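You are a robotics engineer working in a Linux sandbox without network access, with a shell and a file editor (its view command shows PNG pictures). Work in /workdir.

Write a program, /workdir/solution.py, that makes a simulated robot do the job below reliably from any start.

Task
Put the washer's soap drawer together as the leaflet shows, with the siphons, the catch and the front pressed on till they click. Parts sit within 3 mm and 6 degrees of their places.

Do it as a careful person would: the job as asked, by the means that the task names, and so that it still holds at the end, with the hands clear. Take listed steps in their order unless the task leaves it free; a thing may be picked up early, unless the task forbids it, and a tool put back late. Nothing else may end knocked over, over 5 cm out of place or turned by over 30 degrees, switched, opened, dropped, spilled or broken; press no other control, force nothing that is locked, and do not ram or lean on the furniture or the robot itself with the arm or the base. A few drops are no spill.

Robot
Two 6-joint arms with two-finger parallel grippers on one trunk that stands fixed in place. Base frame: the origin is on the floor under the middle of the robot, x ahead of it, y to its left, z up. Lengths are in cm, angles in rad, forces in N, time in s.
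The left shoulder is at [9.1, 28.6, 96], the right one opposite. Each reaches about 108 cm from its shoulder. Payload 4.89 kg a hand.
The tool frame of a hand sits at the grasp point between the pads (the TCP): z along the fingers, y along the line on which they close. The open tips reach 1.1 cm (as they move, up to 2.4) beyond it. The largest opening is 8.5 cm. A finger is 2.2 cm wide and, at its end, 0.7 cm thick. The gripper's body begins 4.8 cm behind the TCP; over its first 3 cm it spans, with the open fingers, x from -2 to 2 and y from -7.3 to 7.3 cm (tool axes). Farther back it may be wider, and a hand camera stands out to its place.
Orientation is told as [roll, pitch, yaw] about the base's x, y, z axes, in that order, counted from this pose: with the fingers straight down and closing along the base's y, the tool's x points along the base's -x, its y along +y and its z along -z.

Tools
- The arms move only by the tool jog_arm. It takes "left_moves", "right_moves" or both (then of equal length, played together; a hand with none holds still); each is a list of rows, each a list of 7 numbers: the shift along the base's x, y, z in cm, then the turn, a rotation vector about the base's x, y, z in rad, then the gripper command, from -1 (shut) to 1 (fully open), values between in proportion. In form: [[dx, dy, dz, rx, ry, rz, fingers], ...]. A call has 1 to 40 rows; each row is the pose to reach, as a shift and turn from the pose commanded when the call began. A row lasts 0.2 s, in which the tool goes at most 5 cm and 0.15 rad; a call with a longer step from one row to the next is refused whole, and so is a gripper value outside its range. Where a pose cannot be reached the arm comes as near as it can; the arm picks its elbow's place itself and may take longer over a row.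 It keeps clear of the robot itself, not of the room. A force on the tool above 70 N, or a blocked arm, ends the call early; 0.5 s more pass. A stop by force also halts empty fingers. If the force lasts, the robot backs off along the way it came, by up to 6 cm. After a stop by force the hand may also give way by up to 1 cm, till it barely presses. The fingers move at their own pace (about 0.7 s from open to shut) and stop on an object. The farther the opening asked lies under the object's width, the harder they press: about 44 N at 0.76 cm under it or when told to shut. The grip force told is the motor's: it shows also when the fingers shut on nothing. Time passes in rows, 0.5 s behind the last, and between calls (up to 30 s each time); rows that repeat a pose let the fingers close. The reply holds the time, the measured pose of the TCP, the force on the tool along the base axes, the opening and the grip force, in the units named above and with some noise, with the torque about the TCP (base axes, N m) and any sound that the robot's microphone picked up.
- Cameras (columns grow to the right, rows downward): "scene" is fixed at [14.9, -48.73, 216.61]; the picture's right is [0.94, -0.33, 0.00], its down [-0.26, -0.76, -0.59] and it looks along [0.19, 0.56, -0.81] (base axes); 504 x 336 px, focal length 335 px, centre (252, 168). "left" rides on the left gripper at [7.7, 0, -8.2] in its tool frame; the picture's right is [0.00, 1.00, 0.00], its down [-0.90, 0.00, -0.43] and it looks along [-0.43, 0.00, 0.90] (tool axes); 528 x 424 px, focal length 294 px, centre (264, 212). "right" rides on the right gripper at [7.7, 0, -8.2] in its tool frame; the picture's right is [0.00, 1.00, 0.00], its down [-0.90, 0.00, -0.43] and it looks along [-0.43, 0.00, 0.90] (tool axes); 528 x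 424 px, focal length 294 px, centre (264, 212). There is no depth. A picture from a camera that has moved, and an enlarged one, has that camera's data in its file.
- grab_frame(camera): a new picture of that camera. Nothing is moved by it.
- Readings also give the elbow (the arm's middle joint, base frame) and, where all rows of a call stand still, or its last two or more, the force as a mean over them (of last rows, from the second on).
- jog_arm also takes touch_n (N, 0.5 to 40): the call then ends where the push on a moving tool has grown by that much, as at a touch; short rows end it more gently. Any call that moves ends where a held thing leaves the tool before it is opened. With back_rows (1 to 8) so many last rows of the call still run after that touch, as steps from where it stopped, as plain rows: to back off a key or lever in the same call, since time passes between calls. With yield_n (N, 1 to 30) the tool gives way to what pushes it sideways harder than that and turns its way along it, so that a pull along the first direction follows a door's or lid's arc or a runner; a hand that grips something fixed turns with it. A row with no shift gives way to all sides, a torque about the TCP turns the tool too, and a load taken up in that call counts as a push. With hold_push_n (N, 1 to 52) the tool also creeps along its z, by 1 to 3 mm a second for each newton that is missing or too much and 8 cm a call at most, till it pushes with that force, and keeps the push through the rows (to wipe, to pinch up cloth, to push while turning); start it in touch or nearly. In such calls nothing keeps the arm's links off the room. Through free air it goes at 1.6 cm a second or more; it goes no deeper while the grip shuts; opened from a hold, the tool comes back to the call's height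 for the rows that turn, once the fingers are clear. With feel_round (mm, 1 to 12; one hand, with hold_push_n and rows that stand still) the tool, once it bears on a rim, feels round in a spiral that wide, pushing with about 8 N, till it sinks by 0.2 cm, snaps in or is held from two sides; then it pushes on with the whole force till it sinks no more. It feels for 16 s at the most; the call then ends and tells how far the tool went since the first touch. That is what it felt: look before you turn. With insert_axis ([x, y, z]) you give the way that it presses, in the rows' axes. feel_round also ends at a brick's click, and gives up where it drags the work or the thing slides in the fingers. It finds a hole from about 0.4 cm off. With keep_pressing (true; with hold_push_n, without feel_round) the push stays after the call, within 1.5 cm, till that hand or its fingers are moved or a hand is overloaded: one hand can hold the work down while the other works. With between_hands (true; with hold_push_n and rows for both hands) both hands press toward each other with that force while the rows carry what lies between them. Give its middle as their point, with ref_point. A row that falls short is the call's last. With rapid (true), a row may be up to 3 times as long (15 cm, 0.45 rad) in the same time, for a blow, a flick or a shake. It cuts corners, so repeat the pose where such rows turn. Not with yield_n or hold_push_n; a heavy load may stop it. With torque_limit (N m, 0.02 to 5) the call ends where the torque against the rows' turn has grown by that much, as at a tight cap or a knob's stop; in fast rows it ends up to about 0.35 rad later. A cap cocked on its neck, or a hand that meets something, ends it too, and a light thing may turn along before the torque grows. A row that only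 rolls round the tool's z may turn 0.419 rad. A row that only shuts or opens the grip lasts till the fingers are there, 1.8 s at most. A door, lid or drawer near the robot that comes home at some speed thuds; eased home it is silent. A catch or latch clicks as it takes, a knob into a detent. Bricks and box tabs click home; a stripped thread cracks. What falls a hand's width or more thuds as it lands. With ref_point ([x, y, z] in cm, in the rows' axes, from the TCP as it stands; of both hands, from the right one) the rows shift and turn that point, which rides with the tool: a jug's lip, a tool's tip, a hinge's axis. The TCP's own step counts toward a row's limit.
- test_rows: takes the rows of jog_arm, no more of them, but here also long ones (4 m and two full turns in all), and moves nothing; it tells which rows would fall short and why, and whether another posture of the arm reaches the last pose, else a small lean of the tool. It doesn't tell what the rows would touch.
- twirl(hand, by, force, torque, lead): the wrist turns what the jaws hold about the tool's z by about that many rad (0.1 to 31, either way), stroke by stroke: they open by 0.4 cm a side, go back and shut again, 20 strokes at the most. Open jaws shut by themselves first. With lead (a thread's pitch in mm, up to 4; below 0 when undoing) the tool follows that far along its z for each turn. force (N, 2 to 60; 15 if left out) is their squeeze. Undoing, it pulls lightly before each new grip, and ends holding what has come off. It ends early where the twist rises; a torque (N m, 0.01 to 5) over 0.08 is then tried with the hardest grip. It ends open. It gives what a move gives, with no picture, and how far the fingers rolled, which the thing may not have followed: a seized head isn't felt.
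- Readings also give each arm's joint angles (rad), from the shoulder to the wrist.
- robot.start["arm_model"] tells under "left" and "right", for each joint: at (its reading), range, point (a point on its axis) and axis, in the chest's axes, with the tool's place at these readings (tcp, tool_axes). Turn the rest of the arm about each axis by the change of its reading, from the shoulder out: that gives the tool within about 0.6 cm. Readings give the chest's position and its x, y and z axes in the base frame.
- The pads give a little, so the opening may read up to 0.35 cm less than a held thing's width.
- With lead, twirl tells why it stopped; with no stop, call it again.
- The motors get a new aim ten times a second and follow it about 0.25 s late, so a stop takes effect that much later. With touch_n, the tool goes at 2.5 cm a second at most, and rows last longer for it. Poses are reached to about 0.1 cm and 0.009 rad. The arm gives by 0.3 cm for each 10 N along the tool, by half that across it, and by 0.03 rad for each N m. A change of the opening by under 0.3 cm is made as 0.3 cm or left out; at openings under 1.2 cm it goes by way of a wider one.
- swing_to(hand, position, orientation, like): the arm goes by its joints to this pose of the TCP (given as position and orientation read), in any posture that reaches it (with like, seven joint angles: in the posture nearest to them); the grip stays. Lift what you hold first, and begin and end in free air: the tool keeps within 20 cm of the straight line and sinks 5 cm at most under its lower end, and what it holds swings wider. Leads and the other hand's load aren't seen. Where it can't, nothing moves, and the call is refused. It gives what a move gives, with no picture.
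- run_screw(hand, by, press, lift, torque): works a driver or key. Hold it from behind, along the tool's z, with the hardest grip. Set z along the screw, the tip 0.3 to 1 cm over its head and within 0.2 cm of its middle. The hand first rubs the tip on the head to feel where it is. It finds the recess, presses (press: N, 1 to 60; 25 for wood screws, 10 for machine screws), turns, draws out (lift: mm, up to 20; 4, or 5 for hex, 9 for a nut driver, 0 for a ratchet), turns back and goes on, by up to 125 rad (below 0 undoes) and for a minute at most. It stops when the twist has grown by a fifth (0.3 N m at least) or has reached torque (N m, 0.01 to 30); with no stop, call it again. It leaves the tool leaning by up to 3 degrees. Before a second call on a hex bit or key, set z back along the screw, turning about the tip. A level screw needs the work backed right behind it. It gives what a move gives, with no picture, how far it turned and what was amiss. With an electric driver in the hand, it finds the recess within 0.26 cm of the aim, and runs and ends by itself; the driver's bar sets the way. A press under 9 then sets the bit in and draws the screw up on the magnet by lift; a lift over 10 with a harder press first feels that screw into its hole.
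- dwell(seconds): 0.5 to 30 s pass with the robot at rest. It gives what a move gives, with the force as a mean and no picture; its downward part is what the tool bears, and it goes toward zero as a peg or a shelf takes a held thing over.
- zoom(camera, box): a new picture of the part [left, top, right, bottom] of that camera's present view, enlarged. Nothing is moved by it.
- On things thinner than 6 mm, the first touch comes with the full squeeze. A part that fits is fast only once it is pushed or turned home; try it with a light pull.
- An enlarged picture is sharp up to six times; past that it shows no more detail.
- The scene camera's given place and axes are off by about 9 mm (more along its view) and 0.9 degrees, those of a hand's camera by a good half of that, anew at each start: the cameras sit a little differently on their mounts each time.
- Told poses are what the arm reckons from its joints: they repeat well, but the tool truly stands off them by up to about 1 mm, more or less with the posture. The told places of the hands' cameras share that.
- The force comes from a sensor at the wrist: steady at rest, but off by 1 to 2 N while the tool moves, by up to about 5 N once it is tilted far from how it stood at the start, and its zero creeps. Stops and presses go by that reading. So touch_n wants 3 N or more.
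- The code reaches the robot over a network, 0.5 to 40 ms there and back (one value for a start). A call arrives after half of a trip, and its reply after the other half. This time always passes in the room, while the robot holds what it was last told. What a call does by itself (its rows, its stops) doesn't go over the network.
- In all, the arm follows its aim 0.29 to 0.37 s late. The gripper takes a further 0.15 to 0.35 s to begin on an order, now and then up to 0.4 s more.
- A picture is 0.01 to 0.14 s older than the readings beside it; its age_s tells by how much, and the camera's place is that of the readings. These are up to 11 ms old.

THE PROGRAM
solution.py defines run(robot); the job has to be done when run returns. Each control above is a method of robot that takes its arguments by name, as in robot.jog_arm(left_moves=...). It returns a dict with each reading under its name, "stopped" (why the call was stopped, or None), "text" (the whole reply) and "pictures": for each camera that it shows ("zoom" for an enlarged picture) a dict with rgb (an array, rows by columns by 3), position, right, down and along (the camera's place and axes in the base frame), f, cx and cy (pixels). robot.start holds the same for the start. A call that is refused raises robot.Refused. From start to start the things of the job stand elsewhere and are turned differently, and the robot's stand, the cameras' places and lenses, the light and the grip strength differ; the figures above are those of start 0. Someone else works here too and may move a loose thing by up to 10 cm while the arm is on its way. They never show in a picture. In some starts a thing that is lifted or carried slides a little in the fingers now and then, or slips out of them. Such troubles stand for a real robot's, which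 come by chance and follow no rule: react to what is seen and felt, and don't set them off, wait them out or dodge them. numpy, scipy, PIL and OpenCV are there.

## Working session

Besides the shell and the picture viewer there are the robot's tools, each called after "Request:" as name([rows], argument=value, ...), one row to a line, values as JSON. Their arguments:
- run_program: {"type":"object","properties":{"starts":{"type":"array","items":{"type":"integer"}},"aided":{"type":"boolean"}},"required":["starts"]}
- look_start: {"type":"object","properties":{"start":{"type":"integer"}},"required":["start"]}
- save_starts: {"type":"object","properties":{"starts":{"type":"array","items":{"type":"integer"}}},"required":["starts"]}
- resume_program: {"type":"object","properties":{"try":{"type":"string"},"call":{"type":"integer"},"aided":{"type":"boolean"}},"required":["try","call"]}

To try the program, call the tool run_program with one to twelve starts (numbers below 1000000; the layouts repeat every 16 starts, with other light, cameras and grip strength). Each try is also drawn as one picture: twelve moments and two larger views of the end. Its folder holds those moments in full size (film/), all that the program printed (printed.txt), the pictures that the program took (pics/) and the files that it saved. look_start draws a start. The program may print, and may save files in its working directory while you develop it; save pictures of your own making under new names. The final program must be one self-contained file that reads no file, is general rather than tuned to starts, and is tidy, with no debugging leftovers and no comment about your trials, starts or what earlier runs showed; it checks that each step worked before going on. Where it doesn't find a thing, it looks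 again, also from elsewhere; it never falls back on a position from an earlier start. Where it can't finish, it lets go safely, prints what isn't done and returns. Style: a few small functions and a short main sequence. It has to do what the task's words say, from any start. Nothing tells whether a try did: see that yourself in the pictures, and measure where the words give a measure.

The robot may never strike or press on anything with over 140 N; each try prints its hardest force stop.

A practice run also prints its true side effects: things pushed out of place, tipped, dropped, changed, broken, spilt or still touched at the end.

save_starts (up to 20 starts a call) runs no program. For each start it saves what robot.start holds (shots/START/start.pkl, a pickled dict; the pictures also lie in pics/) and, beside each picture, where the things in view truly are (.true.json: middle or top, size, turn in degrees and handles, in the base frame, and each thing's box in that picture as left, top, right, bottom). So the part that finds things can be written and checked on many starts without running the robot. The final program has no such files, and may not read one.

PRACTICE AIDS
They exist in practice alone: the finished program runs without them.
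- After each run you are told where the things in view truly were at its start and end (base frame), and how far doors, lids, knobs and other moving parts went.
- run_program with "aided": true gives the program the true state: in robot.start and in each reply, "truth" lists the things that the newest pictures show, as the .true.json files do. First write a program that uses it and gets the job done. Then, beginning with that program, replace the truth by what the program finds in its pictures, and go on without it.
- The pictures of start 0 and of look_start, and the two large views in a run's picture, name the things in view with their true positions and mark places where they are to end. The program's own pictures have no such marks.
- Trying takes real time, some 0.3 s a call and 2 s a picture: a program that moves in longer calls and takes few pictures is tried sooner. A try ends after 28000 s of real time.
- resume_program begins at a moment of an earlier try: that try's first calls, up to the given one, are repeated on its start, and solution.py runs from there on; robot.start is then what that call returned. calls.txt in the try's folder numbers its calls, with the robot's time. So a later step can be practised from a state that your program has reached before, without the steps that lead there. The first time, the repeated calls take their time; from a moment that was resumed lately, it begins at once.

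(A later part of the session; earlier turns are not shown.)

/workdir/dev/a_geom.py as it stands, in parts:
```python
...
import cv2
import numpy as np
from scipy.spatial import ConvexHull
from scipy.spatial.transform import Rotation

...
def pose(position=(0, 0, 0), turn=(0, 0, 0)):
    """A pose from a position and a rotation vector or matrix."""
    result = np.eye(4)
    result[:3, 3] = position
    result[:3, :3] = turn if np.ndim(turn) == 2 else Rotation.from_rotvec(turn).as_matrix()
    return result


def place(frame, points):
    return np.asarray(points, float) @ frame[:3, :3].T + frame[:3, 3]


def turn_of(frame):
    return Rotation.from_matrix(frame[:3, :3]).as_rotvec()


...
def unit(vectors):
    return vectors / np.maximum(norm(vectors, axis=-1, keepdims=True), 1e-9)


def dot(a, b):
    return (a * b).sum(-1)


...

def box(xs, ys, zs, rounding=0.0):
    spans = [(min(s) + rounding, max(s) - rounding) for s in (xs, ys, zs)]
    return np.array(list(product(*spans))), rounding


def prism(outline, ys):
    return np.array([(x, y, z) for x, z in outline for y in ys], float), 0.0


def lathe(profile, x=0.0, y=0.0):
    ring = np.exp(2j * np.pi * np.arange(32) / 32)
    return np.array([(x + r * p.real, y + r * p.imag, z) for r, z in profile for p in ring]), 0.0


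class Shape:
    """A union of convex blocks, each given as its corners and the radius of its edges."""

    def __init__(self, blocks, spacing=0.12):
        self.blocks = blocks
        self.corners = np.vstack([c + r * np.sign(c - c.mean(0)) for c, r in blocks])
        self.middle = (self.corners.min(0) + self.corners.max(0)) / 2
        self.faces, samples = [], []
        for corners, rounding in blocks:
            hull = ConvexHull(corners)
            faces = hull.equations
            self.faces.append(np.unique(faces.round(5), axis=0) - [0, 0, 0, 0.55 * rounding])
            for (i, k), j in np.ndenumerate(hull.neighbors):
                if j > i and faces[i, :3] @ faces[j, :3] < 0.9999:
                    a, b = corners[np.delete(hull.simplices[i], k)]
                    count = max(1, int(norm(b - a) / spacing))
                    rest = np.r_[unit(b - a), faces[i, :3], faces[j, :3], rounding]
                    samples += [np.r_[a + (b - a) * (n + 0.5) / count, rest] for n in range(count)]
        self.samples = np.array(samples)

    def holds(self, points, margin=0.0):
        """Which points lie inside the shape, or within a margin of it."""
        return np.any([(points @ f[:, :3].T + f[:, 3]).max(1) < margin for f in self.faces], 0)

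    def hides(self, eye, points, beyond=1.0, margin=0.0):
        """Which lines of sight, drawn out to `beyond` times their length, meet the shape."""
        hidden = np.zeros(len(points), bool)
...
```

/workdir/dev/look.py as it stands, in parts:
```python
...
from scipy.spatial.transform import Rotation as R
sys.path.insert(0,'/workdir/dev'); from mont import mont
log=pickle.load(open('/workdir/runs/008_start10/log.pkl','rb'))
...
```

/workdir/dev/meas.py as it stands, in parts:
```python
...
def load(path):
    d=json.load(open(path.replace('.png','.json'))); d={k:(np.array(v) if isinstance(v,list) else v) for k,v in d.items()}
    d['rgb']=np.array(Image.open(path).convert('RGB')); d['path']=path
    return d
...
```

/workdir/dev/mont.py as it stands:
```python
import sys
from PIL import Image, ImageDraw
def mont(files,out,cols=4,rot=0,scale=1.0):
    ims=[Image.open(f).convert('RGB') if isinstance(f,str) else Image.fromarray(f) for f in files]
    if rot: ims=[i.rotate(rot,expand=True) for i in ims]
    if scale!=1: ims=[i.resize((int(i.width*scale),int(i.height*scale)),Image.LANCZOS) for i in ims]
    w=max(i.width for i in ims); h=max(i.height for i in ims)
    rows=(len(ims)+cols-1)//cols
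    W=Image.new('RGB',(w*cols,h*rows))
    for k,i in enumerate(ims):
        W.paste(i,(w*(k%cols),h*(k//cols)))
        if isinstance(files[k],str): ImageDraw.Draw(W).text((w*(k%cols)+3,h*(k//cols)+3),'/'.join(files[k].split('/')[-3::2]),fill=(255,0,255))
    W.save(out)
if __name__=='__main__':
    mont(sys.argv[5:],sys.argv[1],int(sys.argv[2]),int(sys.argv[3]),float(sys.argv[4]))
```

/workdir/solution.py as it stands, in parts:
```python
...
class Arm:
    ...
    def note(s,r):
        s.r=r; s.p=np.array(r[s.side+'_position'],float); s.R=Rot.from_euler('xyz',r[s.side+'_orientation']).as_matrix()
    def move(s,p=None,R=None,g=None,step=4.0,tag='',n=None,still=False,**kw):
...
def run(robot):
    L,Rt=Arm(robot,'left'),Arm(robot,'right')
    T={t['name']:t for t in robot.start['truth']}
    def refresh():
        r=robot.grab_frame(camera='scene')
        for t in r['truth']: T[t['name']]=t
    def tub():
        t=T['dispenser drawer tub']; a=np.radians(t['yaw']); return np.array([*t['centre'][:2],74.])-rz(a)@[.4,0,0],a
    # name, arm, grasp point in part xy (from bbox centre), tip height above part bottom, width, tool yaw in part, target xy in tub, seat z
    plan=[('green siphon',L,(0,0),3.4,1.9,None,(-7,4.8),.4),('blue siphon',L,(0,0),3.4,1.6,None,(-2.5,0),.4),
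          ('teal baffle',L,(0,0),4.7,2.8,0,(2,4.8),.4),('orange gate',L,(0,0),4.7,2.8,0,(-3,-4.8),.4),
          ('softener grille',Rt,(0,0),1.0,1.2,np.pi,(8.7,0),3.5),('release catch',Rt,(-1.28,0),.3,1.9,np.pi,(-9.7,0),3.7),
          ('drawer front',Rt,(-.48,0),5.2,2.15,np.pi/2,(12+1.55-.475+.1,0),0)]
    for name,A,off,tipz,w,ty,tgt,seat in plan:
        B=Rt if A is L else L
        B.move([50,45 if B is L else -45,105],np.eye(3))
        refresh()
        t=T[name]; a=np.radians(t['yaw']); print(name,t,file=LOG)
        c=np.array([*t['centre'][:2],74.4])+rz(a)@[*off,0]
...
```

```bash
cd /workdir; cat > dev/tr.py <<'E'
import re,sys,glob,numpy as np
for d in sorted(glob.glob('runs/011_start*')):
    out=[];prev={}
    snaps=[]
    for l in open(d+'/log.txt'):
        m=re.match(r"REL (\w+ \w+) (\w+) \[([^]]*)\] \[([^]]*)\] (-?\d+) (\d+) tub \[([^]]*)\]",l)
        if m:
            n,tag=m[1],m[2]; rel=np.array(m[3].split(),float); c=np.array(m[4].split(','),float); yaw=int(m[5]); tilt=int(m[6]); tub=np.array(m[7].split(','),float)
            p=prev.get(n)
            if p:
                if tag[0]=='h' and tag!='hover' or tag=='shut':
                    if np.abs(c-p[2]).max()>.35: out.append(f"{n} MOVED {p[0]}->{tag} by {np.round(c-p[2],1)} dist before {np.linalg.norm(p[1]):.1f}")
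                elif np.abs(rel-p[1]).max()>.25 or abs(tilt-p[4])>1 or abs((yaw-p[3]+180)%360-180)>2 and 'siphon' not in n: out.append(f"{n} SLID {p[0]}->{tag} by {np.round(rel-p[1],1)} yaw {(yaw-p[3]+180)%360-180} tilt {tilt}")
            if 'tub' in prev and np.abs(tub-prev['tub']).max()>.5: out.append(f'TUB moved {n} {tag} {tub-prev["tub"]}')
            prev[n]=(tag,rel,c,yaw,tilt); prev['tub']=tub
        elif 'unseen' in l or l.startswith('LOST'): out.append(l.strip()[:170])
        elif re.match('[lr] ',l):
            tag=l.split()[1]
            if 'heard' in l:
                h=re.search("'heard': '([^']*)'",l)[1]
                if h=='snap': snaps.append(tag)
                else: out.append(f'HEARD {h} in {tag} {l.split()[2]}')
            if 'stopped' in l and tag not in('insert',): out.append(tag+' '+l[l.index('stopped'):][:160].strip())
    print(d[5:],snaps); [print('    ',o) for o in out]
E
python3 dev/tr.py
```

```text
011_start19 ['press24', 'press32', 'press32', 'press16']
011_start20 ['press24', 'press24', 'press32', 'press16']
     drawer front SLID lift12->carry by [ 0.1 -0.1 -0.3] yaw 0 tilt 0
011_start26 ['press32', 'press32', 'press32', 'press16']
     softener grille MOVED h8->shut by [ 4.6 -3.6  0. ] dist before 7.2
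     softener grille SLID shut->lift4 by [ 0.   0.1 -4.1] yaw 0 tilt 0
     softener grille SLID lift4->lift12 by [ 0.   0.  -7.9] yaw 0 tilt 0
     softener grille SLID lift12->carry by [-17.6   3.4  -1.7] yaw 4 tilt 0
     softener grille SLID carry->hover by [0.1 0.  8.5] yaw 0 tilt 0
     LOST {'name': 'softener grille', 'centre': [69.3, -26.9, 75.7], 'size': [5.9, 4.4, 2.6], 'yaw': -100.0, 'tilt': 0, 'foot_top_z': [74.4, 77.0]}
011_start28 ['press24', 'press24', 'press24', 'press16']
     HEARD pop in open 200.4
011_start29 ['press40', 'press24', 'press32']
     release catch SLID lift12->carry by [ 0.  -0.1 -0.3] yaw 0 tilt 0
     lift stopped in row 2 (right hand): the held thing left the tool; the comma [] {}
     drawer front SLID shut->lift4 by [ 0.9  0.3 -4. ] yaw -3 tilt 0
     drawer front SLID lift4->lift12 by [ 0.1  0.  -8. ] yaw 0 tilt 0
     drawer front SLID lift12->carry by [ 10.9 -17.8  -1.6] yaw -75 tilt 0
     drawer front SLID carry->hover by [ 0.  -0.2  8.6] yaw 0 tilt 0
     LOST {'name': 'drawer front', 'centre': [74.9, -29.2, 77.8], 'size': [3.1, 17.0, 6.8], 'yaw': 173.0, 'tilt': 0, 'foot_top_z': [74.4, 81.2]}
011_start35 ['press24', 'press24', 'press32', 'press16']
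     softener grille MOVED h10->h8 by [ 4.7 -1.   0. ] dist before 8.7
     down stopped in row 4 (right hand): the force on the tool changed by as muc [] {}
     HEARD pop in open 202.8
011_start36 ['press24', 'press32', 'press24', 'press16']
011_start42 ['press40', 'press24', 'press24']
011_start44 ['press24', 'press24', 'press16']
     lift stopped in row 4 (right hand): the held thing left the tool; the comma [] {}
     drawer front SLID lift4->lift12 by [  0.2 -14.  -12.3] yaw -180 tilt 117
     drawer front SLID lift12->carry by [ -1.8 -10.8  -2.7] yaw -62 tilt 99
     drawer front SLID carry->hover by [-0.1 -0.1  8.4] yaw 0 tilt 99
     LOST {'name': 'drawer front', 'centre': [66.4, -43.8, 76.5], 'size': [3.1, 17.0, 6.8], 'yaw': 17.0, 'tilt': 99, 'foot_top_z': [74.4, 78.7]}
011_start45 ['press40', 'press32', 'press16']
011_start51 ['press32', 'press32', 'press24', 'press16']
011_start52 ['press40', 'press32', 'press24', 'press16']
     HEARD pop in open 204.3
```

```bash
cd /workdir
cat > dev/rect.py <<'E'
import pickle,numpy as np,cv2,sys
sys.path.insert(0,'dev'); from mont import mont
ims=[]
for s in range(16):
    p=pickle.load(open(f'shots/{s}/start.pkl','rb'))['pictures']['scene']
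    k=2.2
    xs=np.arange(125,35,-1/k); ys=np.arange(75,-75,-1/k)
    P=np.stack([*np.meshgrid(xs,ys,indexing='ij'),np.full((len(xs),len(ys)),74.)],-1)-p['position']
    z=P@p['along']; u=p['cx']-.5+p['f']*(P@p['right'])/z; v=p['cy']-.5+p['f']*(P@p['down'])/z
    im=cv2.remap(p['rgb'],u.astype('f4'),v.astype('f4'),cv2.INTER_CUBIC)
    for x in (50,60,70): im[int((125-x)*k),::3]=(255,0,255)
    cv2.putText(im,str(s),(3,14),0,.5,(255,255,0),2)
    ims.append(im)
mont(ims,'/tmp/m.png',4)
E
python3 dev/rect.py
```

```text
(no output)
```

View /tmp/m.png

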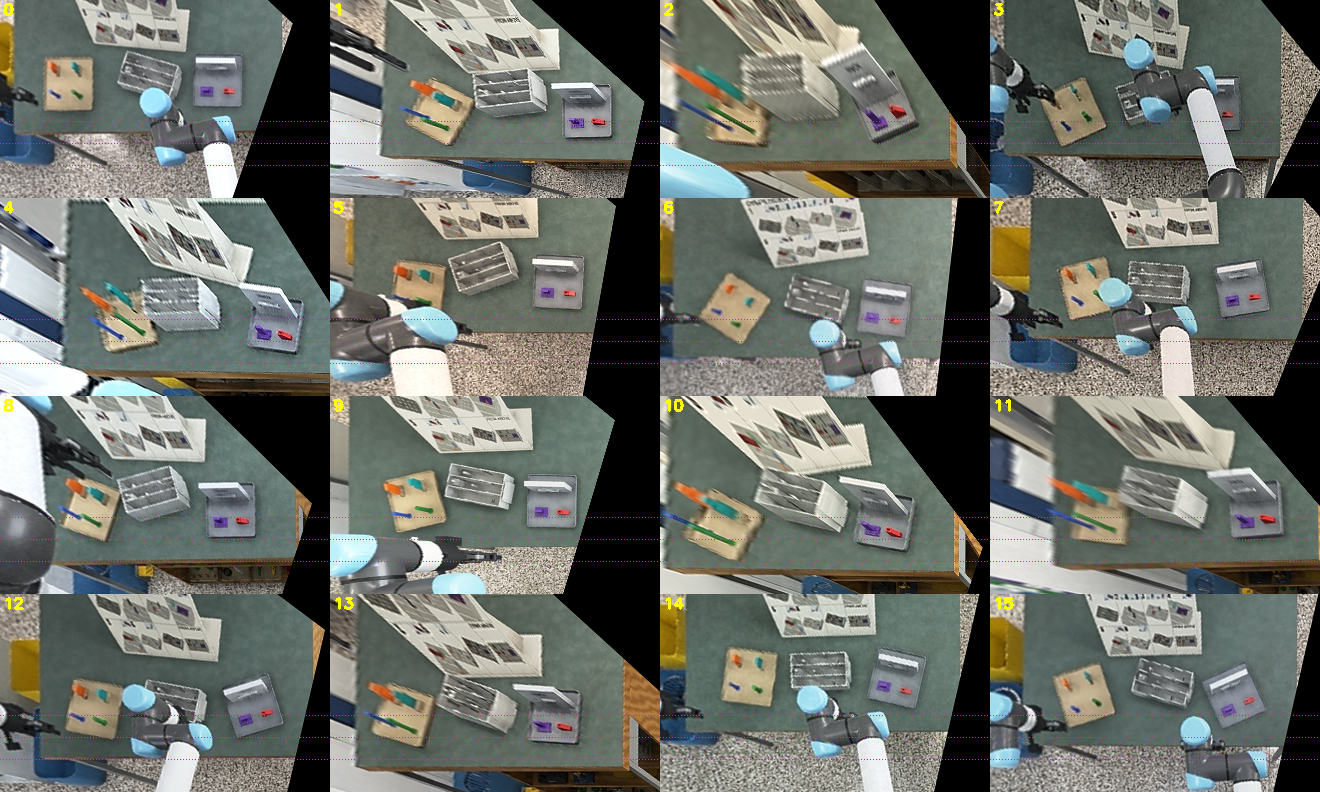

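```bash
cd /workdir
python3 - <<'E'
import pickle,sys,numpy as np
sys.path.insert(0,'dev'); from mont import mont
ims=[]
L=pickle.load(open('runs/008_start4/log.pkl','rb'))
f=[l for l in L if l[1]=='finger']
g=lambda a:(255*(a/255.)**.6).astype('u1')
L2=pickle.load(open('runs/008_start10/log.pkl','rb'))
f2=[l for l in L2 if l[1]=='finger']
mont([g(f[0][2]['rgb']),g(f[1][2]['rgb']),g(f[2][2]['rgb']),f2[3][2]['rgb'],f2[4][2]['rgb'],f2[5][2]['rgb']],'/tmp/m.png',3)
E
```

```text
(no output)
```

View /tmp/m.png

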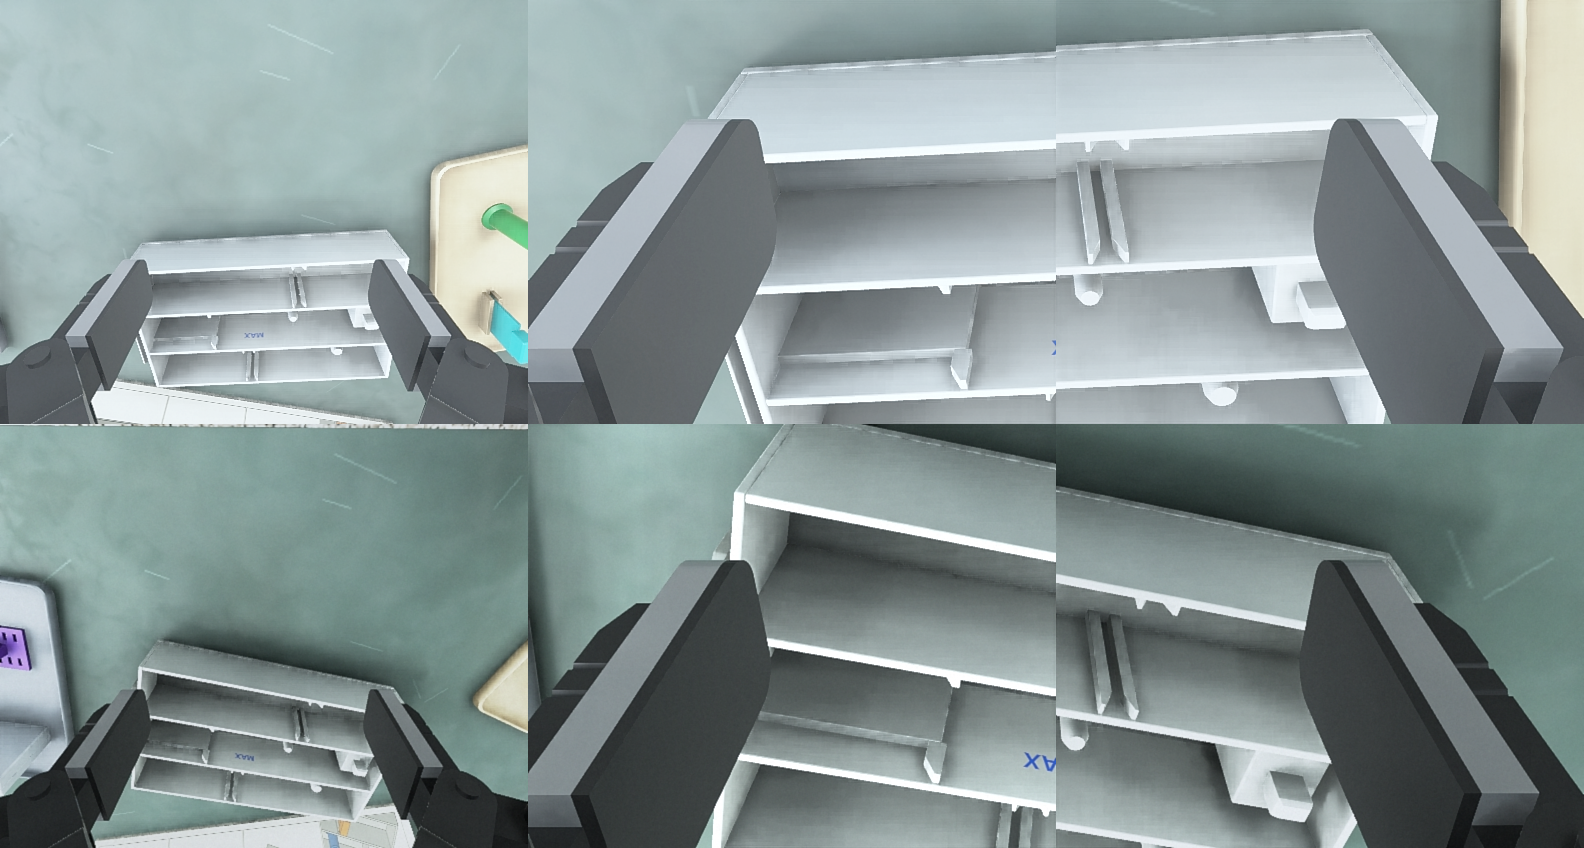

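```bash
cd /workdir; python3 - <<'E'
s=open('dev/a_geom.py').read()
s=s.replace("import numpy as np\n","import numpy as np\nfrom numpy.linalg import inv, norm\n")
s=s[:s.index("def box(")]+'''def box(xs, ys, zs, rounding=0.0):
    spans = [(min(s) + rounding, max(s) - rounding) for s in (xs, ys, zs)]
    return np.array(list(product(*spans))), rounding


def prism(outline, axis, ends):
    """A convex outline, drawn out along an axis (0 for x, 1 for y)."""
    return np.array([np.insert(np.array(p, float), axis, e) for p in outline for e in ends]), 0.0


def lathe(profile, x=0.0, y=0.0):
    ring = np.exp(2j * np.pi * np.arange(32) / 32)
    return np.array([(x + r * p.real, y + r * p.imag, z) for r, z in profile for p in ring]), 0.0


class Shape:
    """A union of convex blocks, each given as its corners and the radius of its edges."""

    def __init__(self, blocks, spacing=0.12):
        self.blocks = [c + r * np.sign(c - c.mean(0)) for c, r in blocks]
        self.corners = np.vstack(self.blocks)
        self.middle = (self.corners.min(0) + self.corners.max(0)) / 2
        self.radius = norm(self.corners - self.middle, axis=1).max()
        self.faces, samples = [], []
        for corners, rounding in blocks:
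            hull = ConvexHull(corners)
            faces = hull.equations
            self.faces.append(np.unique(faces.round(5), axis=0) - [0, 0, 0, 0.7 * rounding])
            for (i, k), j in np.ndenumerate(hull.neighbors):
                if j > i and faces[i, :3] @ faces[j, :3] < 0.9999:
                    a, b = corners[np.delete(hull.simplices[i], k)]
                    count = max(1, int(norm(b - a) / spacing))
                    rest = np.r_[unit(b - a), faces[i, :3], faces[j, :3], rounding]
                    samples += [np.r_[a + (b - a) * (n + 0.5) / count, rest] for n in range(count)]
        self.samples = np.array(samples)

    def holds(self, points, margin=0.0):
        """Which points lie inside the shape, or within a margin of it."""
        return np.any([(points @ f[:, :3].T + f[:, 3] < margin).all(1) for f in self.faces], 0)

    def hides(self, eye, points, beyond=1.0, margin=0.0):
        """Which lines of sight, drawn out to `beyond` times their length, meet the shape."""
        hidden = np.zeros(len(points), bool)
        for f in self.faces:
            slope = f[:, :3] @ (points - eye).T + 1e-12
            at = (margin - f[:, :3] @ eye - f[:, 3])[:, None] / slope
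            enter = np.where(slope < 0, at, 0).max(0)
            hidden |= enter < np.where(slope > 0, at, beyond).min(0).clip(max=beyond)
        return hidden

    def edges(self, eye, up, outline_only):
        """The edge points that an eye sees, the way across each edge (off the shape, or off
        its upper face) and whether that way leaves a face that looks up."""
        point, along, one, other, rounding = np.split(self.samples, [3, 6, 9, 12], axis=1)
        swap = (one @ up < other @ up)[:, None]
        upper, lower = np.where(swap, other, one), np.where(swap, one, other)
        sees_upper, sees_lower = dot(upper, point - eye) < 0, dot(lower, point - eye) < 0
        contour = (sees_upper != sees_lower)[:, None]
        across = unit(np.cross(along, point - eye))
        across *= np.sign(dot(across, np.where(contour, upper, -upper) + lower))[:, None]
        outward = np.where(contour, across, unit(upper + lower))
        point = point + outward * rounding
        keep = contour[:, 0].copy()
        if not outline_only:
            seam = self.holds(point + 0.1 * (upper - lower), 0.03)
            seam |= self.holds(point + 0.1 * (lower - upper), 0.03)
            keep |= sees_upper & sees_lower & (dot(upper, lower) < 0.8) & ~seam
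        beyond = 4.0 if outline_only else 1.0
        keep[keep] = ~self.hides(eye, (point + 0.03 * outward)[keep], beyond)
        return point[keep], across[keep], (sees_upper & (upper @ up > 0.8))[keep]
'''
open('dev/a_geom.py','w').write(s)
E
cat > dev/b_things.py <<'E'


# ---------------------------------------------------------------- the things of the job

def both(block, axis=1):
    """A block and its mirror image."""
    return [block, (block[0] * (1 - 2 * np.eye(3)[axis]), block[1])]


def tub_shape():
    """Origin under the middle of the rim, x toward the end that takes the front."""
    blocks = [box((-12, 12), (-7.35, 7.35), (0, 0.4)),
              lathe([(0.6, 0.4), (0.6, 3.5), (0.46, 3.65)], -7, 4.8),
              lathe([(0.45, 0.4), (0.45, 3.5), (0.31, 3.65)], -2.5, 0),
              box((-11, -8.4), (-1.4, 1.4), (0.4, 3.7)),
              box((-10.3, -9.1), (-0.4, 0.4), (3.7, 4.95)),
              box((12.39, 12.79), (-4.5, 4.5), (0, 3.96))]
    blocks += both(box((11.7, 12), (-7.35, 7.35), (0, RIM), 0.05), axis=0)
    for y in (2.4, 7.2):
        blocks += both(box((-12, 12), (y - 0.15, y + 0.15), (0, RIM), 0.05))
    return Shape(blocks, spacing=0.3)


def siphon_shape(tube):
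    return Shape([lathe([(tube, 0.3), (tube, 5.2), (tube - 0.2, 5.4)]),
                  lathe([(tube + 0.4, 0), (tube + 0.4, 0.15), (tube, 0.4)])])


RIM = 4.9
PLATE = Shape([box((-0.15, 0.15), (-2.19, 2.19), (0, 4.4)),
               box((-0.6, 0.6), (-1.4, 1.4), (4.2, 5.8), 0.16)])
GRILLE = Shape([box((-2.95, 2.95), (-2.19, 2.19), (0, 0.4)),
                box((-1.4, 1.4), (-0.6, 0.6), (0.2, 2.6), 0.16)])
CATCH = Shape([box((-2.43, -0.13), (-0.95, 0.95), (0, 1.6)),
               prism([(-0.2, 0), (2.43, 0), (2.43, 0.65), (-0.2, 1.42)], 1, (-0.95, 0.95))])
FRONT = Shape([box((-1.55, 0.6), (-8.5, 8.5), (0, 6.8), 0.05),
               box((0.3, 1.57), (-4.5, 4.5), (2.55, 3.75), 0.3)], spacing=0.2)

# colour: hue, its tolerance (degrees) and least saturation; None for a white thing.
# seat: the part's pose in the tub.
Thing = namedtuple("Thing", "name shape colour seat", defaults=[None])
TUB = Thing("tub", tub_shape(), None)
PARTS = [
    Thing("green siphon", siphon_shape(0.95), (125, 22, 0.42), pose((-7, 4.8, 0.4))),
    Thing("blue siphon", siphon_shape(0.8), (222, 16, 0.45), pose((-2.5, 0, 0.4))),
    Thing("teal baffle", PLATE, (176, 18, 0.5), pose((2, 4.8, 0.4))),
    Thing("orange gate", PLATE, (24, 12, 0.65), pose((-3, -4.8, 0.4))),
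    Thing("grille", GRILLE, (270, 22, 0.3), pose((8.7, 0, 3.5))),
    Thing("catch", CATCH, (0, 12, 0.35), pose((-8.42, 0, 3.7))),
    Thing("front", FRONT, None, pose((13.55, 0, 0))),
]


def tip_depth(width):
    """How far the fingertips reach beyond the TCP at an opening."""
    return np.sqrt(5.75 ** 2 - (width / 2 - 0.55) ** 2) - 3.3


@lru_cache(maxsize=None)
def gripper_shape(width):
    """Pads, fingers, linkage, palm, wrist and camera, in the tool frame."""
    y, z = width / 2, tip_depth(width)
    finger = [(y + 0.7, z - 0.5), (y + 1.2, z - 1.1), (y + 1.6, z - 3.8), (y + 0.1, z - 3.8)]
    links = [(y + 0.1, z - 3.9), (y + 1.8, z - 3.6), (y + 3.1, z - 5.3), (6.5, -9), (0.6, -8)]
    return Shape(both(box((-1.1, 1.1), (y, y + 0.75), (z - 3.75, z)))
                 + both(prism(finger, 0, (-0.9, 0.9))) + both(prism(links, 0, (-1.9, 1.9)))
                 + [box((-3.8, 3.8), (-4.3, 4.3), (-18, -7.6)), box((-6, 6), (-6, 6), (-30, -18))],
                 spacing=0.5)
E
cat > dev/c_vision.py <<'E'


# ---------------------------------------------------------------- seeing

class View:
    """A picture, the pose of its camera, and the shapes known to stand in its way."""

    def __init__(self, picture, camera, blockers=()):
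        self.rgb = cv2.GaussianBlur(picture["rgb"].astype(np.float32), (0, 0), 0.6)
        self.hsv = cv2.cvtColor(self.rgb, cv2.COLOR_RGB2HSV)
        self.camera, self.eye, self.blockers = camera, camera[:3, 3], list(blockers)
        self.f, self.centre = picture["f"], np.array([picture["cx"], picture["cy"]]) - 0.5
        self.size = np.array(self.rgb.shape[1::-1])

    def pixels(self, points):
        seen = place(inv(self.camera), points)
        return self.f * seen[..., :2] / np.maximum(seen[..., 2:], 0.1) + self.centre

    def point_at(self, pixel, height):
        ray = self.camera[:3, :3] @ np.r_[(pixel - self.centre) / self.f, 1]
        return self.eye + ray * (height - self.eye[2]) / min(ray[2], -1e-3)

    def read(self, image, points):
        """An image's values at a 2-D array of points; NaN outside the picture."""
        return cv2.remap(image, self.pixels(points).astype(np.float32), None, cv2.INTER_LINEAR,
                         borderValue=(np.nan,) * 4)

    def shows(self, points, margin=0.1):
        """Which points lie in the picture and behind no known shape."""
        pixels = self.pixels(points)
        shown = ((pixels > 5) & (pixels < self.size - 5)).all(1)
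        for shape, frame in self.blockers:
            back = inv(frame)
            shown[shown] = ~shape.hides(place(back, self.eye), place(back, points[shown]),
                                        margin=margin)
        return shown


def likeness(hsv, colour):
    """How well pixels match a part's colour, from 0 to 1."""
    hue, tolerance, saturation = colour
    off = abs((hsv[..., 0] - hue + 180) % 360 - 180)
    return (((tolerance - off) / 6 + 0.5).clip(0, 1) * (hsv[..., 2] > 20)
            * ((hsv[..., 1] - saturation) / 0.12 + 0.5).clip(0, 1))


def trace(view, points, across, falling, colour, reach):
    """Seeks the edge across each point. Gives its distance and its weight, 0 if none is seen.

    A coloured part's edge must lead out of its colour, a `falling` one into the darker."""
    step = np.maximum(norm(points - view.eye, axis=1) / view.f, reach / 12)
    count = int(np.clip(reach / step.mean(), 3, 12))
    ticks = np.arange(-count - 4, count + 5)
    rgb = view.read(view.rgb, points[:, None] + (step[:, None] * across)[:, None] * ticks[:, None])
    change = rgb[:, 2:-4] - rgb[:, 4:-2]
    if colour:
        inside = likeness(cv2.cvtColor(np.nan_to_num(rgb), cv2.COLOR_RGB2HSV), colour)
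        strength, gate = norm(change, axis=2), (inside[:, :-6] - inside[:, 6:]).clip(0, 1)
    else:
        strength, gate = np.where(falling[:, None], change.mean(2), abs(change.mean(2))), 1.0
    strength, gate = np.nan_to_num([strength.clip(0), gate * np.ones_like(strength)])
    before, here, after = strength[:, :-2], strength[:, 1:-1], strength[:, 2:]
    merit = np.sqrt(here) * gate[:, 1:-1] * (here >= before) * (here > after)
    best = np.arange(len(points)), (merit * np.exp(-(ticks[4:-4] / count) ** 2)).argmax(1)
    shift = (after - before)[best] / np.maximum(2 * (2 * here - before - after)[best], 1e-6)
    weight = ((merit[best] ** 2 - 3) / 12).clip(0, 1)
    return (ticks[4:-4][best[1]] + shift.clip(-1, 1)) * step, weight


def refine(thing, guess, views, doubt, reaches=(0.6, 0.4, 0.25, 0.15, 0.1)):
    """Fits a thing's edges to the views, near a guess that is good to `doubt` (shifts and turns
    about the thing's own axes). Gives the pose and the share of its edges that were seen."""
    middle, change, where = thing.shape.middle, np.zeros(6), guess
    for reach in reaches:
        rows, misses, weights, slack = [], [], [], []
        for view in views:
            points, across, falling = thing.shape.edges(
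                place(inv(where), view.eye), where[2, :3], bool(thing.colour))
            shown = view.shows(place(where, points))
            if shown.sum() < 12:
                continue
            points, across = points[shown], across[shown]
            miss, weight = trace(view, place(where, points), across @ where[:3, :3].T,
                                 falling[shown], thing.colour, reach)
            rows += list(np.c_[across, np.cross(points - middle, across)])
            misses, weights = np.r_[misses, miss], np.r_[weights, weight]
            slack = np.r_[slack, 0.02 + norm(place(where, points) - view.eye, axis=1) / view.f / 2]
        if not rows:
            return guess, 0.0
        rows, step, prior = np.array(rows), np.zeros(6), np.diag(1 / np.square(doubt))
        for scale in reach * np.array([1, 0.6, 0.4, 0.25, 0.15, 0.15]):
            trust = weights / (1 + ((misses - rows @ step) / scale) ** 2) ** 2
            trust *= 30 / len(rows) / (0.1 * reach) ** 2
            step = np.linalg.solve(rows.T * trust @ rows + prior,
                                   rows.T * trust @ misses - prior @ change)
        change += step
        where = guess @ pose(middle + change[:3], change[3:]) @ pose(-middle)
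    return where, np.mean((weights > 0.3) & (abs(misses - rows @ step) < slack))
E
cat > dev/build.sh <<'E'
#!/bin/bash
# usage: build.sh [dev]  -> solution.py ; dev appends debug hooks
cd /workdir
cat dev/[a-h]_*.py > dev/sol.py
cp dev/sol.py solution.py
if [ -n "$1" ]; then cat dev/$1.py >> solution.py; fi
E
chmod +x dev/build.sh
cat > dev/util.py <<'E'
import sys,json,pickle,glob,time,subprocess
subprocess.run('cat /workdir/dev/[a-h]_*.py > /workdir/dev/sol.py',shell=True)
sys.path.insert(0,'/workdir/dev')
from sol import *
import sol
from mont import mont
from PIL import Image
np.set_printoptions(precision=3,suppress=True,linewidth=170)
def load(path):
    d=json.load(open(path.replace('.png','.json'))); d={k:(np.array(v) if isinstance(v,list) else v) for k,v in d.items()}
    d['rgb']=np.array(Image.open(path).convert('RGB')); return d
def told(p):
    u,_,vt=np.linalg.svd(np.array([p['right'],p['down'],p['along']]).T); return pose(p['position'],u@vt)
def toolof(r,side): return pose(r[side+'_position'],Rotation.from_euler('xyz',r[side+'_orientation']).as_matrix()@np.diag([-1.,1,-1]))
def draw(view,items,k=1):
    im=cv2.resize(view.rgb.clip(0,255).astype('u1'),None,fx=k,fy=k,interpolation=cv2.INTER_CUBIC)
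    for thing,where in items:
        pts,_,_=thing.shape.edges(place(inv(where),view.eye),where[2,:3],bool(thing.colour)); P=place(where,pts)
        for (u,v),s in zip(view.pixels(P),view.shows(P)):
            if abs(u)<2000 and abs(v)<2000: cv2.circle(im,(int(((u+.5)*k-.5)*16),int(((v+.5)*k-.5)*16)),12,(255,0,255) if s else (255,255,0),-1,cv2.LINE_AA,4)
    return im
NAMES=dict(zip(['green siphon','blue siphon','teal baffle','orange gate','softener grille','release catch','drawer front','dispenser drawer tub'],PARTS+[TUB]))
def tpose(t):
    th=NAMES[t['name']]; R=pose(turn=Z*np.radians(t['yaw']))
    m=np.array([.4,0,2.52]) if th is TUB else th.shape.middle
    return pose(t['centre'])@R@pose(-m)
E
cat > dev/t1.py <<'E'
from util import *
import json
out=[]
for s in (4,10,12):
    L=pickle.load(open(f'runs/008_start{s}/log.pkl','rb'))
    t=[t for f in glob.glob(f'shots/{s}/pics/*scene.true.json') for t in json.load(open(f)) if t['name']=='dispenser drawer tub'][0]
    T0=tpose(t)
    for side in('right','left'):
        for l in L:
            if l[0]!=side or l[1]!='tub': continue
            p=l[2]; tool=toolof(l[3],side); v=View(p,told(p),[(gripper_shape(8.5),tool)])
            t0=time.time()
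            w,sc=refine(TUB,T0,[v],[1,1,1,.03,.03,.03],(1.2,1.,.6,.4,.25,.15,.1,.1))
            out.append((s,side,tool,told(p),inv(told(p))@w,sc))
            if s==4 and side=='right': print(w[:3,3]-T0[:3,3],turn_of(inv(T0)@w),round(sc,2),round(time.time()-t0,2))
            if len(out) in(2,7): mont([draw(v,[(TUB,w),(Thing('g',gripper_shape(8.5),None),tool)],1.5)],f'/tmp/a{len(out)}.png',1)
pickle.dump(out,open('/tmp/tubfits.pkl','wb')); print(np.round([o[-1] for o in out],2))
mont(['/tmp/a2.png','/tmp/a7.png'],'/tmp/m.png',2)
E
python3 dev/t1.py
```

```text
Traceback (most recent call last):
  File "/workdir/dev/t1.py", line 6, in <module>
    t=[t for f in glob.glob(f'shots/{s}/pics/*scene.true.json') for t in json.load(open(f)) if t['name']=='dispenser drawer tub'][0]
                                                                                               ~^^^^^^^^
TypeError: string indices must be integers, not 'str'
```

```bash
cd /workdir; head -c 300 shots/4/pics/000_scene.true.json; sed -i "s/for t in json.load(open(f)) if/for t in json.load(open(f))['things'] if/" dev/t1.py; python3 dev/t1.py
```

```text
{"time_s": 0.0, "things": [{"name": "dispenser drawer tub", "centre": [74.1, -8.4, 76.5], "size": [24.8, 14.7, 5.1], "yaw": -87.0, "tilt": 0, "foot_top_z": [74.0, 79.1], "box": [327, 165, 389, 199]}, {"name": "orange gate", "centre": [73.5, 25.7, 77.3], "size": [1.2, 4.4, 5.8], "yaw": -77.0, "tilt":[-0.458  0.022  0.2  ] [ 0.005 -0.002  0.009] 0.92 0.07
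[-0.485  0.014  0.022] [ 0.007 -0.002  0.008] 0.9 0.07
[-0.446 -0.01   0.238] [ 0.005 -0.     0.009] 0.86 0.07
[-0.512 -0.076  0.093] [ 0.005 -0.001  0.007] 0.95 0.07
[-0.505  0.08   0.224] [ 0.004 -0.002  0.011] 0.93 0.07
[-0.305 -0.239  0.21 ] [0.    0.003 0.009] 0.8 0.08
[ 0.037 -0.328  0.166] [-0.001  0.002  0.009] 0.86 0.07
[ 0.252 -0.151  0.243] [-0.005  0.004  0.008] 0.85 0.07
[-0.515  0.006  0.16 ] [ 0.004 -0.001  0.009] 0.93 0.07
[-0.463  0.338  0.156] [ 0.005 -0.005  0.009] 0.87 0.07
[-0.185  0.549  0.163] [ 0.002 -0.005  0.009] 0.86 0.07
[0.041 0.511 0.231] [-0.002 -0.005  0.009] 0.9 0.07
[0.92 0.9  0.86 0.95 0.93 0.8  0.86 0.85 0.93 0.87 0.86 0.9  0.9  0.86 0.88 0.91 0.94 0.9  0.9  0.87 0.93 0.93 0.85 0.88 0.91 0.88 0.88 0.84 0.94 0.79 0.86 0.89 0.91
 0.9  0.88 0.86 0.9  0.87 0.85 0.84 0.93 0.9  0.91 0.82 0.89 0.82 0.86 0.88 0.87 0.83 0.76 0.83 0.93 0.73 0.6  0.8  0.85 0.84 0.85 0.8  0.9  0.92 0.81 0.85 0.93 0.91
 0.89 0.88 0.88 0.83 0.88 0.86]
```

View /tmp/m.png

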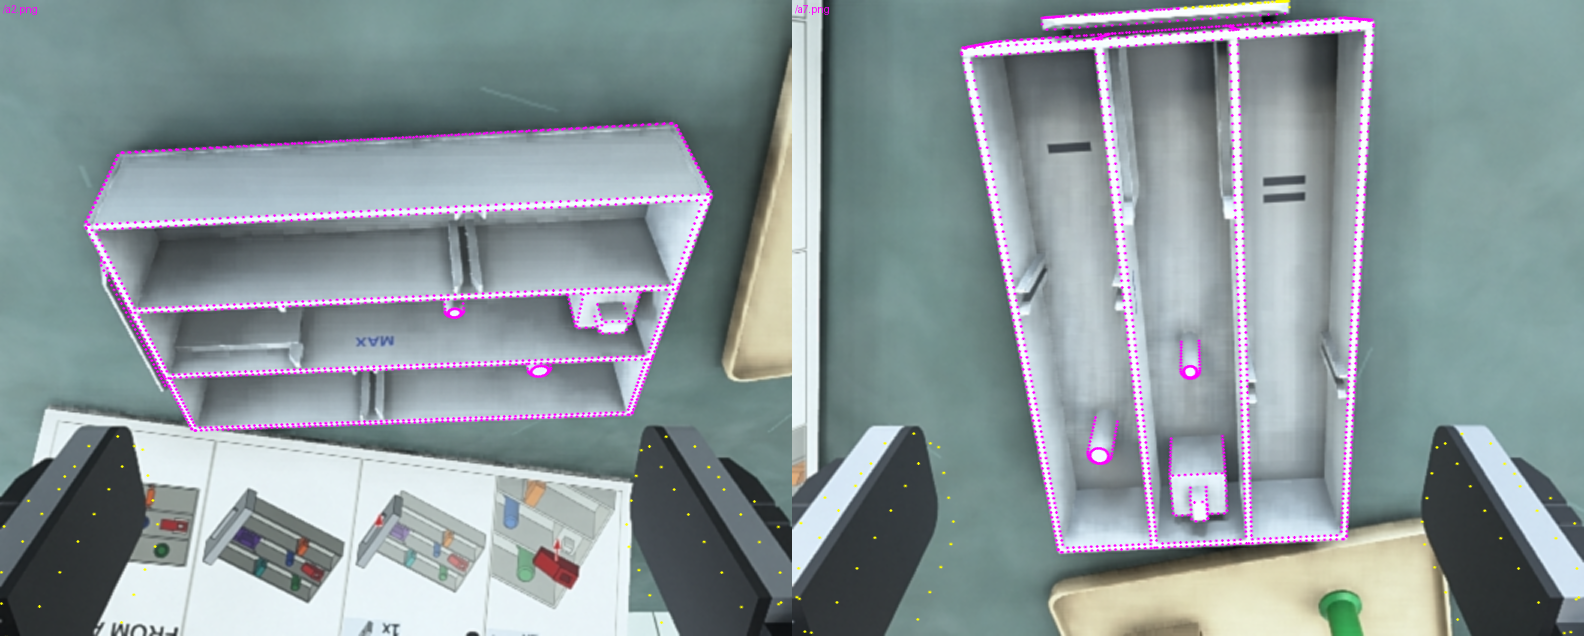

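```bash
cd /workdir; cat > dev/t2.py <<'E'
from util import *
from scipy.optimize import least_squares
out=pickle.load(open('/tmp/tubfits.pkl','rb'))
NOM=pose([7.7,0,-8.2],np.array([[0,1,0],[-.903,0,-.43],[-.43,0,.903]]).T); u,_,vt=np.linalg.svd(NOM[:3,:3]); NOM[:3,:3]=u@vt
cal={}
for s in (4,10,12):
  for side in('right','left'):
    O=[o for o in out if o[0]==s and o[1]==side]
    for src in('cam','tool'):
        def res(x):
            M=pose(x[:3],x[3:6]); T=T0@pose(x[6:9],x[9:12]); r=[]
            for _,_,tool,cam,rel,sc in O:
                W=(cam if src=='cam' else tool@NOM)@M@rel
                r.append(np.r_[W[:3,3]-T[:3,3],turn_of(inv(T)@W)*20])
            return np.ravel(r)
        T0=O[0][3]@O[0][4]
        f=least_squares(res,np.zeros(12)); r=f.fun.reshape(-1,6); T=T0@pose(f.x[6:9],f.x[9:12])
        print(s,side,src,'rms pos',np.sqrt((r[:,:3]**2).mean(0)),'rot',np.sqrt((r[:,3:]**2).mean(0))/20*1000,'mount',f.x[:3],f.x[3:6]*1000,'tub',T[:3,3],T[:2,2]*1000)
        cal[s,side,src]=pose(f.x[:3],f.x[3:6])
pickle.dump(cal,open('/tmp/cal.pkl','wb'))
for o in out[:12]: d=inv(NOM)@inv(o[2])@o[3]; print(d[:3,3],turn_of(d)*1000)
E
python3 dev/t2.py
```

```text
4 right cam rms pos [0.014 0.017 0.019] rot [1.124 1.062 0.401] mount [0.169 0.471 0.329] [ 4.682 -1.68   0.936] tub [74.005 -7.883 73.999] [-0.183  1.608]
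4 right tool rms pos [0.019 0.019 0.021] rot [1.505 1.098 0.702] mount [0.174 0.449 0.408] [ 4.449 -1.549  1.108] tub [73.987 -7.945 73.991] [0.758 1.532]
4 left cam rms pos [0.02  0.014 0.02 ] rot [3.449 1.607 0.641] mount [-0.3    0.226  0.239] [3.691 0.836 3.387] tub [74.069 -8.056 74.093] [0.329 1.085]
4 left tool rms pos [0.034 0.02  0.02 ] rot [3.775 1.614 0.792] mount [-0.296  0.224  0.263] [3.291 0.794 3.64 ] tub [74.021 -7.994 74.085] [0.815 1.351]
10 right cam rms pos [0.019 0.013 0.023] rot [2.323 1.849 0.466] mount [-0.017 -0.072  0.05 ] [-7.633 -0.634  1.818] tub [74.15   1.827 74.055] [1.714 3.22 ]
10 right tool rms pos [0.016 0.017 0.019] rot [2.115 1.922 0.702] mount [-0.037 -0.085  0.125] [-8.127 -0.44   1.643] tub [74.149  1.929 74.07 ] [0.749 1.542]
10 left cam rms pos [0.024 0.019 0.028] rot [3.259 1.38  0.461] mount [0.213 0.147 0.187] [-2.119  6.401 -2.769] tub [74.003  1.934 74.096] [1.937 3.123]
10 left tool rms pos [0.027 0.018 0.019] rot [3.396 1.705 0.636] mount [0.189 0.131 0.25 ] [-2.603  6.697 -2.448] tub [74.094  1.962 74.055] [1.37  1.363]
12 right cam rms pos [0.022 0.02  0.04 ] rot [3.794 2.244 0.76 ] mount [-0.281  0.329 -0.503] [-9.244 -1.316 -6.105] tub [75.46  -6.299 74.062] [ 0.059 -2.691]
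12 right tool rms pos [0.024 0.015 0.032] rot [3.742 2.362 1.088] mount [-0.283  0.309 -0.44 ] [-9.952 -1.525 -5.818] tub [75.38  -6.384 74.089] [ 0.352 -1.202]
12 left cam rms pos [0.011 0.015 0.018] rot [0.952 0.848 0.33 ] mount [-0.296  0.563  0.402] [-3.049 -9.077  9.236] tub [75.268 -6.474 74.108] [ 0.368 -0.748]
12 left tool rms pos [0.013 0.012 0.011] rot [0.908 0.848 0.796] mount [-0.314  0.554  0.435] [-3.423 -8.641  8.538] tub [75.3   -6.433 74.084] [0.769 0.898]
[ 0.089 -0.034  0.072] [-1.427  1.039  0.375]
[ 0.054 -0.04   0.099] [-1.433  0.853 -0.974]
[ 0.036 -0.033  0.073] [-1.852  0.595 -0.563]
[ 0.004 -0.007  0.079] [ 0.26   1.272 -1.422]
[ 0.061 -0.03   0.037] [-1.639 -0.462 -0.156]
[0.088 0.038 0.118] [-1.097 -1.344 -0.779]
[-0.004  0.024  0.089] [ 0.138  0.381 -0.554]
[-0.008  0.017  0.096] [ 0.203 -0.988 -1.263]
[ 0.082 -0.04   0.075] [-0.281  0.014  0.024]
[ 0.02  -0.066  0.043] [-1.201  0.474 -0.54 ]
[ 0.007 -0.087  0.075] [-0.61   0.404 -0.361]
[-0.059 -0.063  0.067] [ 0.969  1.366 -0.226]
```

```bash
cd /workdir; cat > dev/t3.py <<'E'
from util import *
from scipy.optimize import least_squares
cal=pickle.load(open('/tmp/cal.pkl','rb'))
NOM=pose([7.7,0,-8.2],np.array([[0,1,0],[-.903,0,-.43],[-.43,0,.903]]).T); u,_,vt=np.linalg.svd(NOM[:3,:3]); NOM[:3,:3]=u@vt
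h=4.26
M={'A':((1.1,h+.15,-2.4),(1.1,h+.15,.3),-Y),'B':((1.1,h+.75,-2.4),(1.1,h+.75,.1),Y),'C':((-1.1,h,-2.2),(-1.1,h,.3),X),'D':((-.45,h,1.1),(.45,h,1.1),-Z),'E':((1.1,h+.25,-2.65),(1.1,h+.65,-2.65),-Z)}
for s in (4,10,12):
  L=pickle.load(open(f'runs/008_start{s}/log.pkl','rb'))
  for side in('right','left'):
    f=[l for l in L if l[0]==side and l[1]=='finger']
    line=f'{s} {side[0]} '
    for k,(a,b,d) in M.items():
      line+=' '+k
      for l,sg in zip(f[1:],(-1,1)):
        v=View(l[2],NOM@cal[s,side,'tool']); m=np.array([1,sg,1])
        P=np.linspace(a,b,20)*m; ac=unit(np.cross(np.subtract(b,a),P-v.eye)); ac*=np.sign(ac@(d*m))[:,None]
        ok=v.shows(P); miss,w=trace(v,P[ok],ac[ok],np.ones(ok.sum(),bool),None,.2); g=w>.5
        t=np.linspace(-1,1,20)[ok][g]
        if g.sum()<5: line+='    ---     '; continue
        c=np.polyfit(t,miss[g],1); line+=f' {c[1]*100:5.1f}/{c[0]*100:4.1f}'
    print(line)
E
python3 dev/t3.py
```

```text
4 r  A   1.3/-0.1   0.5/-0.1 B  -8.7/ 0.1  -7.9/ 0.8 C  -2.3/-0.0  -1.0/ 1.1 D -10.3/ 9.3  -1.6/ 0.0 E  -2.4/-0.0  -2.0/ 0.1
4 l  A  -1.8/ 0.1  -2.0/ 0.1 B  -4.9/ 1.9  -5.0/-0.1 C  -0.5/ 2.8   1.1/ 0.6 D  -2.3/ 2.5   1.1/-0.0 E   0.5/ 3.3  -1.1/-0.2
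10 r  A   0.5/-0.0   0.7/ 0.0 B  -8.2/-0.0  -8.0/ 1.1 C  -0.1/-0.3  -2.2/-0.1 D  -2.6/-0.0  -2.7/ 0.1 E  -2.9/ 1.6  -3.8/ 0.3
10 l  A   0.7/-0.0  -1.0/ 0.1 B  -8.2/ 0.1  -6.2/ 1.2 C  -0.9/-0.1   0.8/-0.4 D  -1.7/ 0.0  -0.3/-0.1 E  -2.0/-0.1  -2.5/ 0.2
12 r  A  -0.8/ 0.1   3.6/-0.1 B  -6.9/-0.1 -11.2/ 0.1 C   1.5/-0.4  -3.7/ 0.3 D   0.4/ 0.2  -3.2/-0.0 E   0.5/ 3.4   0.4/ 0.3/workdir/dev/sol.py:248: RuntimeWarning: Mean of empty slice.
  count = int(np.clip(reach / step.mean(), 3, 12))
numpy/_core/_methods.py:144: RuntimeWarning: invalid value encountered in scalar divide
  ret = ret.dtype.type(ret / rcount)
Traceback (most recent call last):
  File "/workdir/dev/t3.py", line 17, in <module>
    ok=v.shows(P); miss,w=trace(v,P[ok],ac[ok],np.ones(ok.sum(),bool),None,.2); g=w>.5
                          ~~~~~^^^^^^^^^^^^^^^^^^^^^^^^^^^^^^^^^^^^^^^^^^^^^^^
  File "/workdir/dev/sol.py", line 248, in trace
    count = int(np.clip(reach / step.mean(), 3, 12))
ValueError: cannot convert float NaN to integer
```

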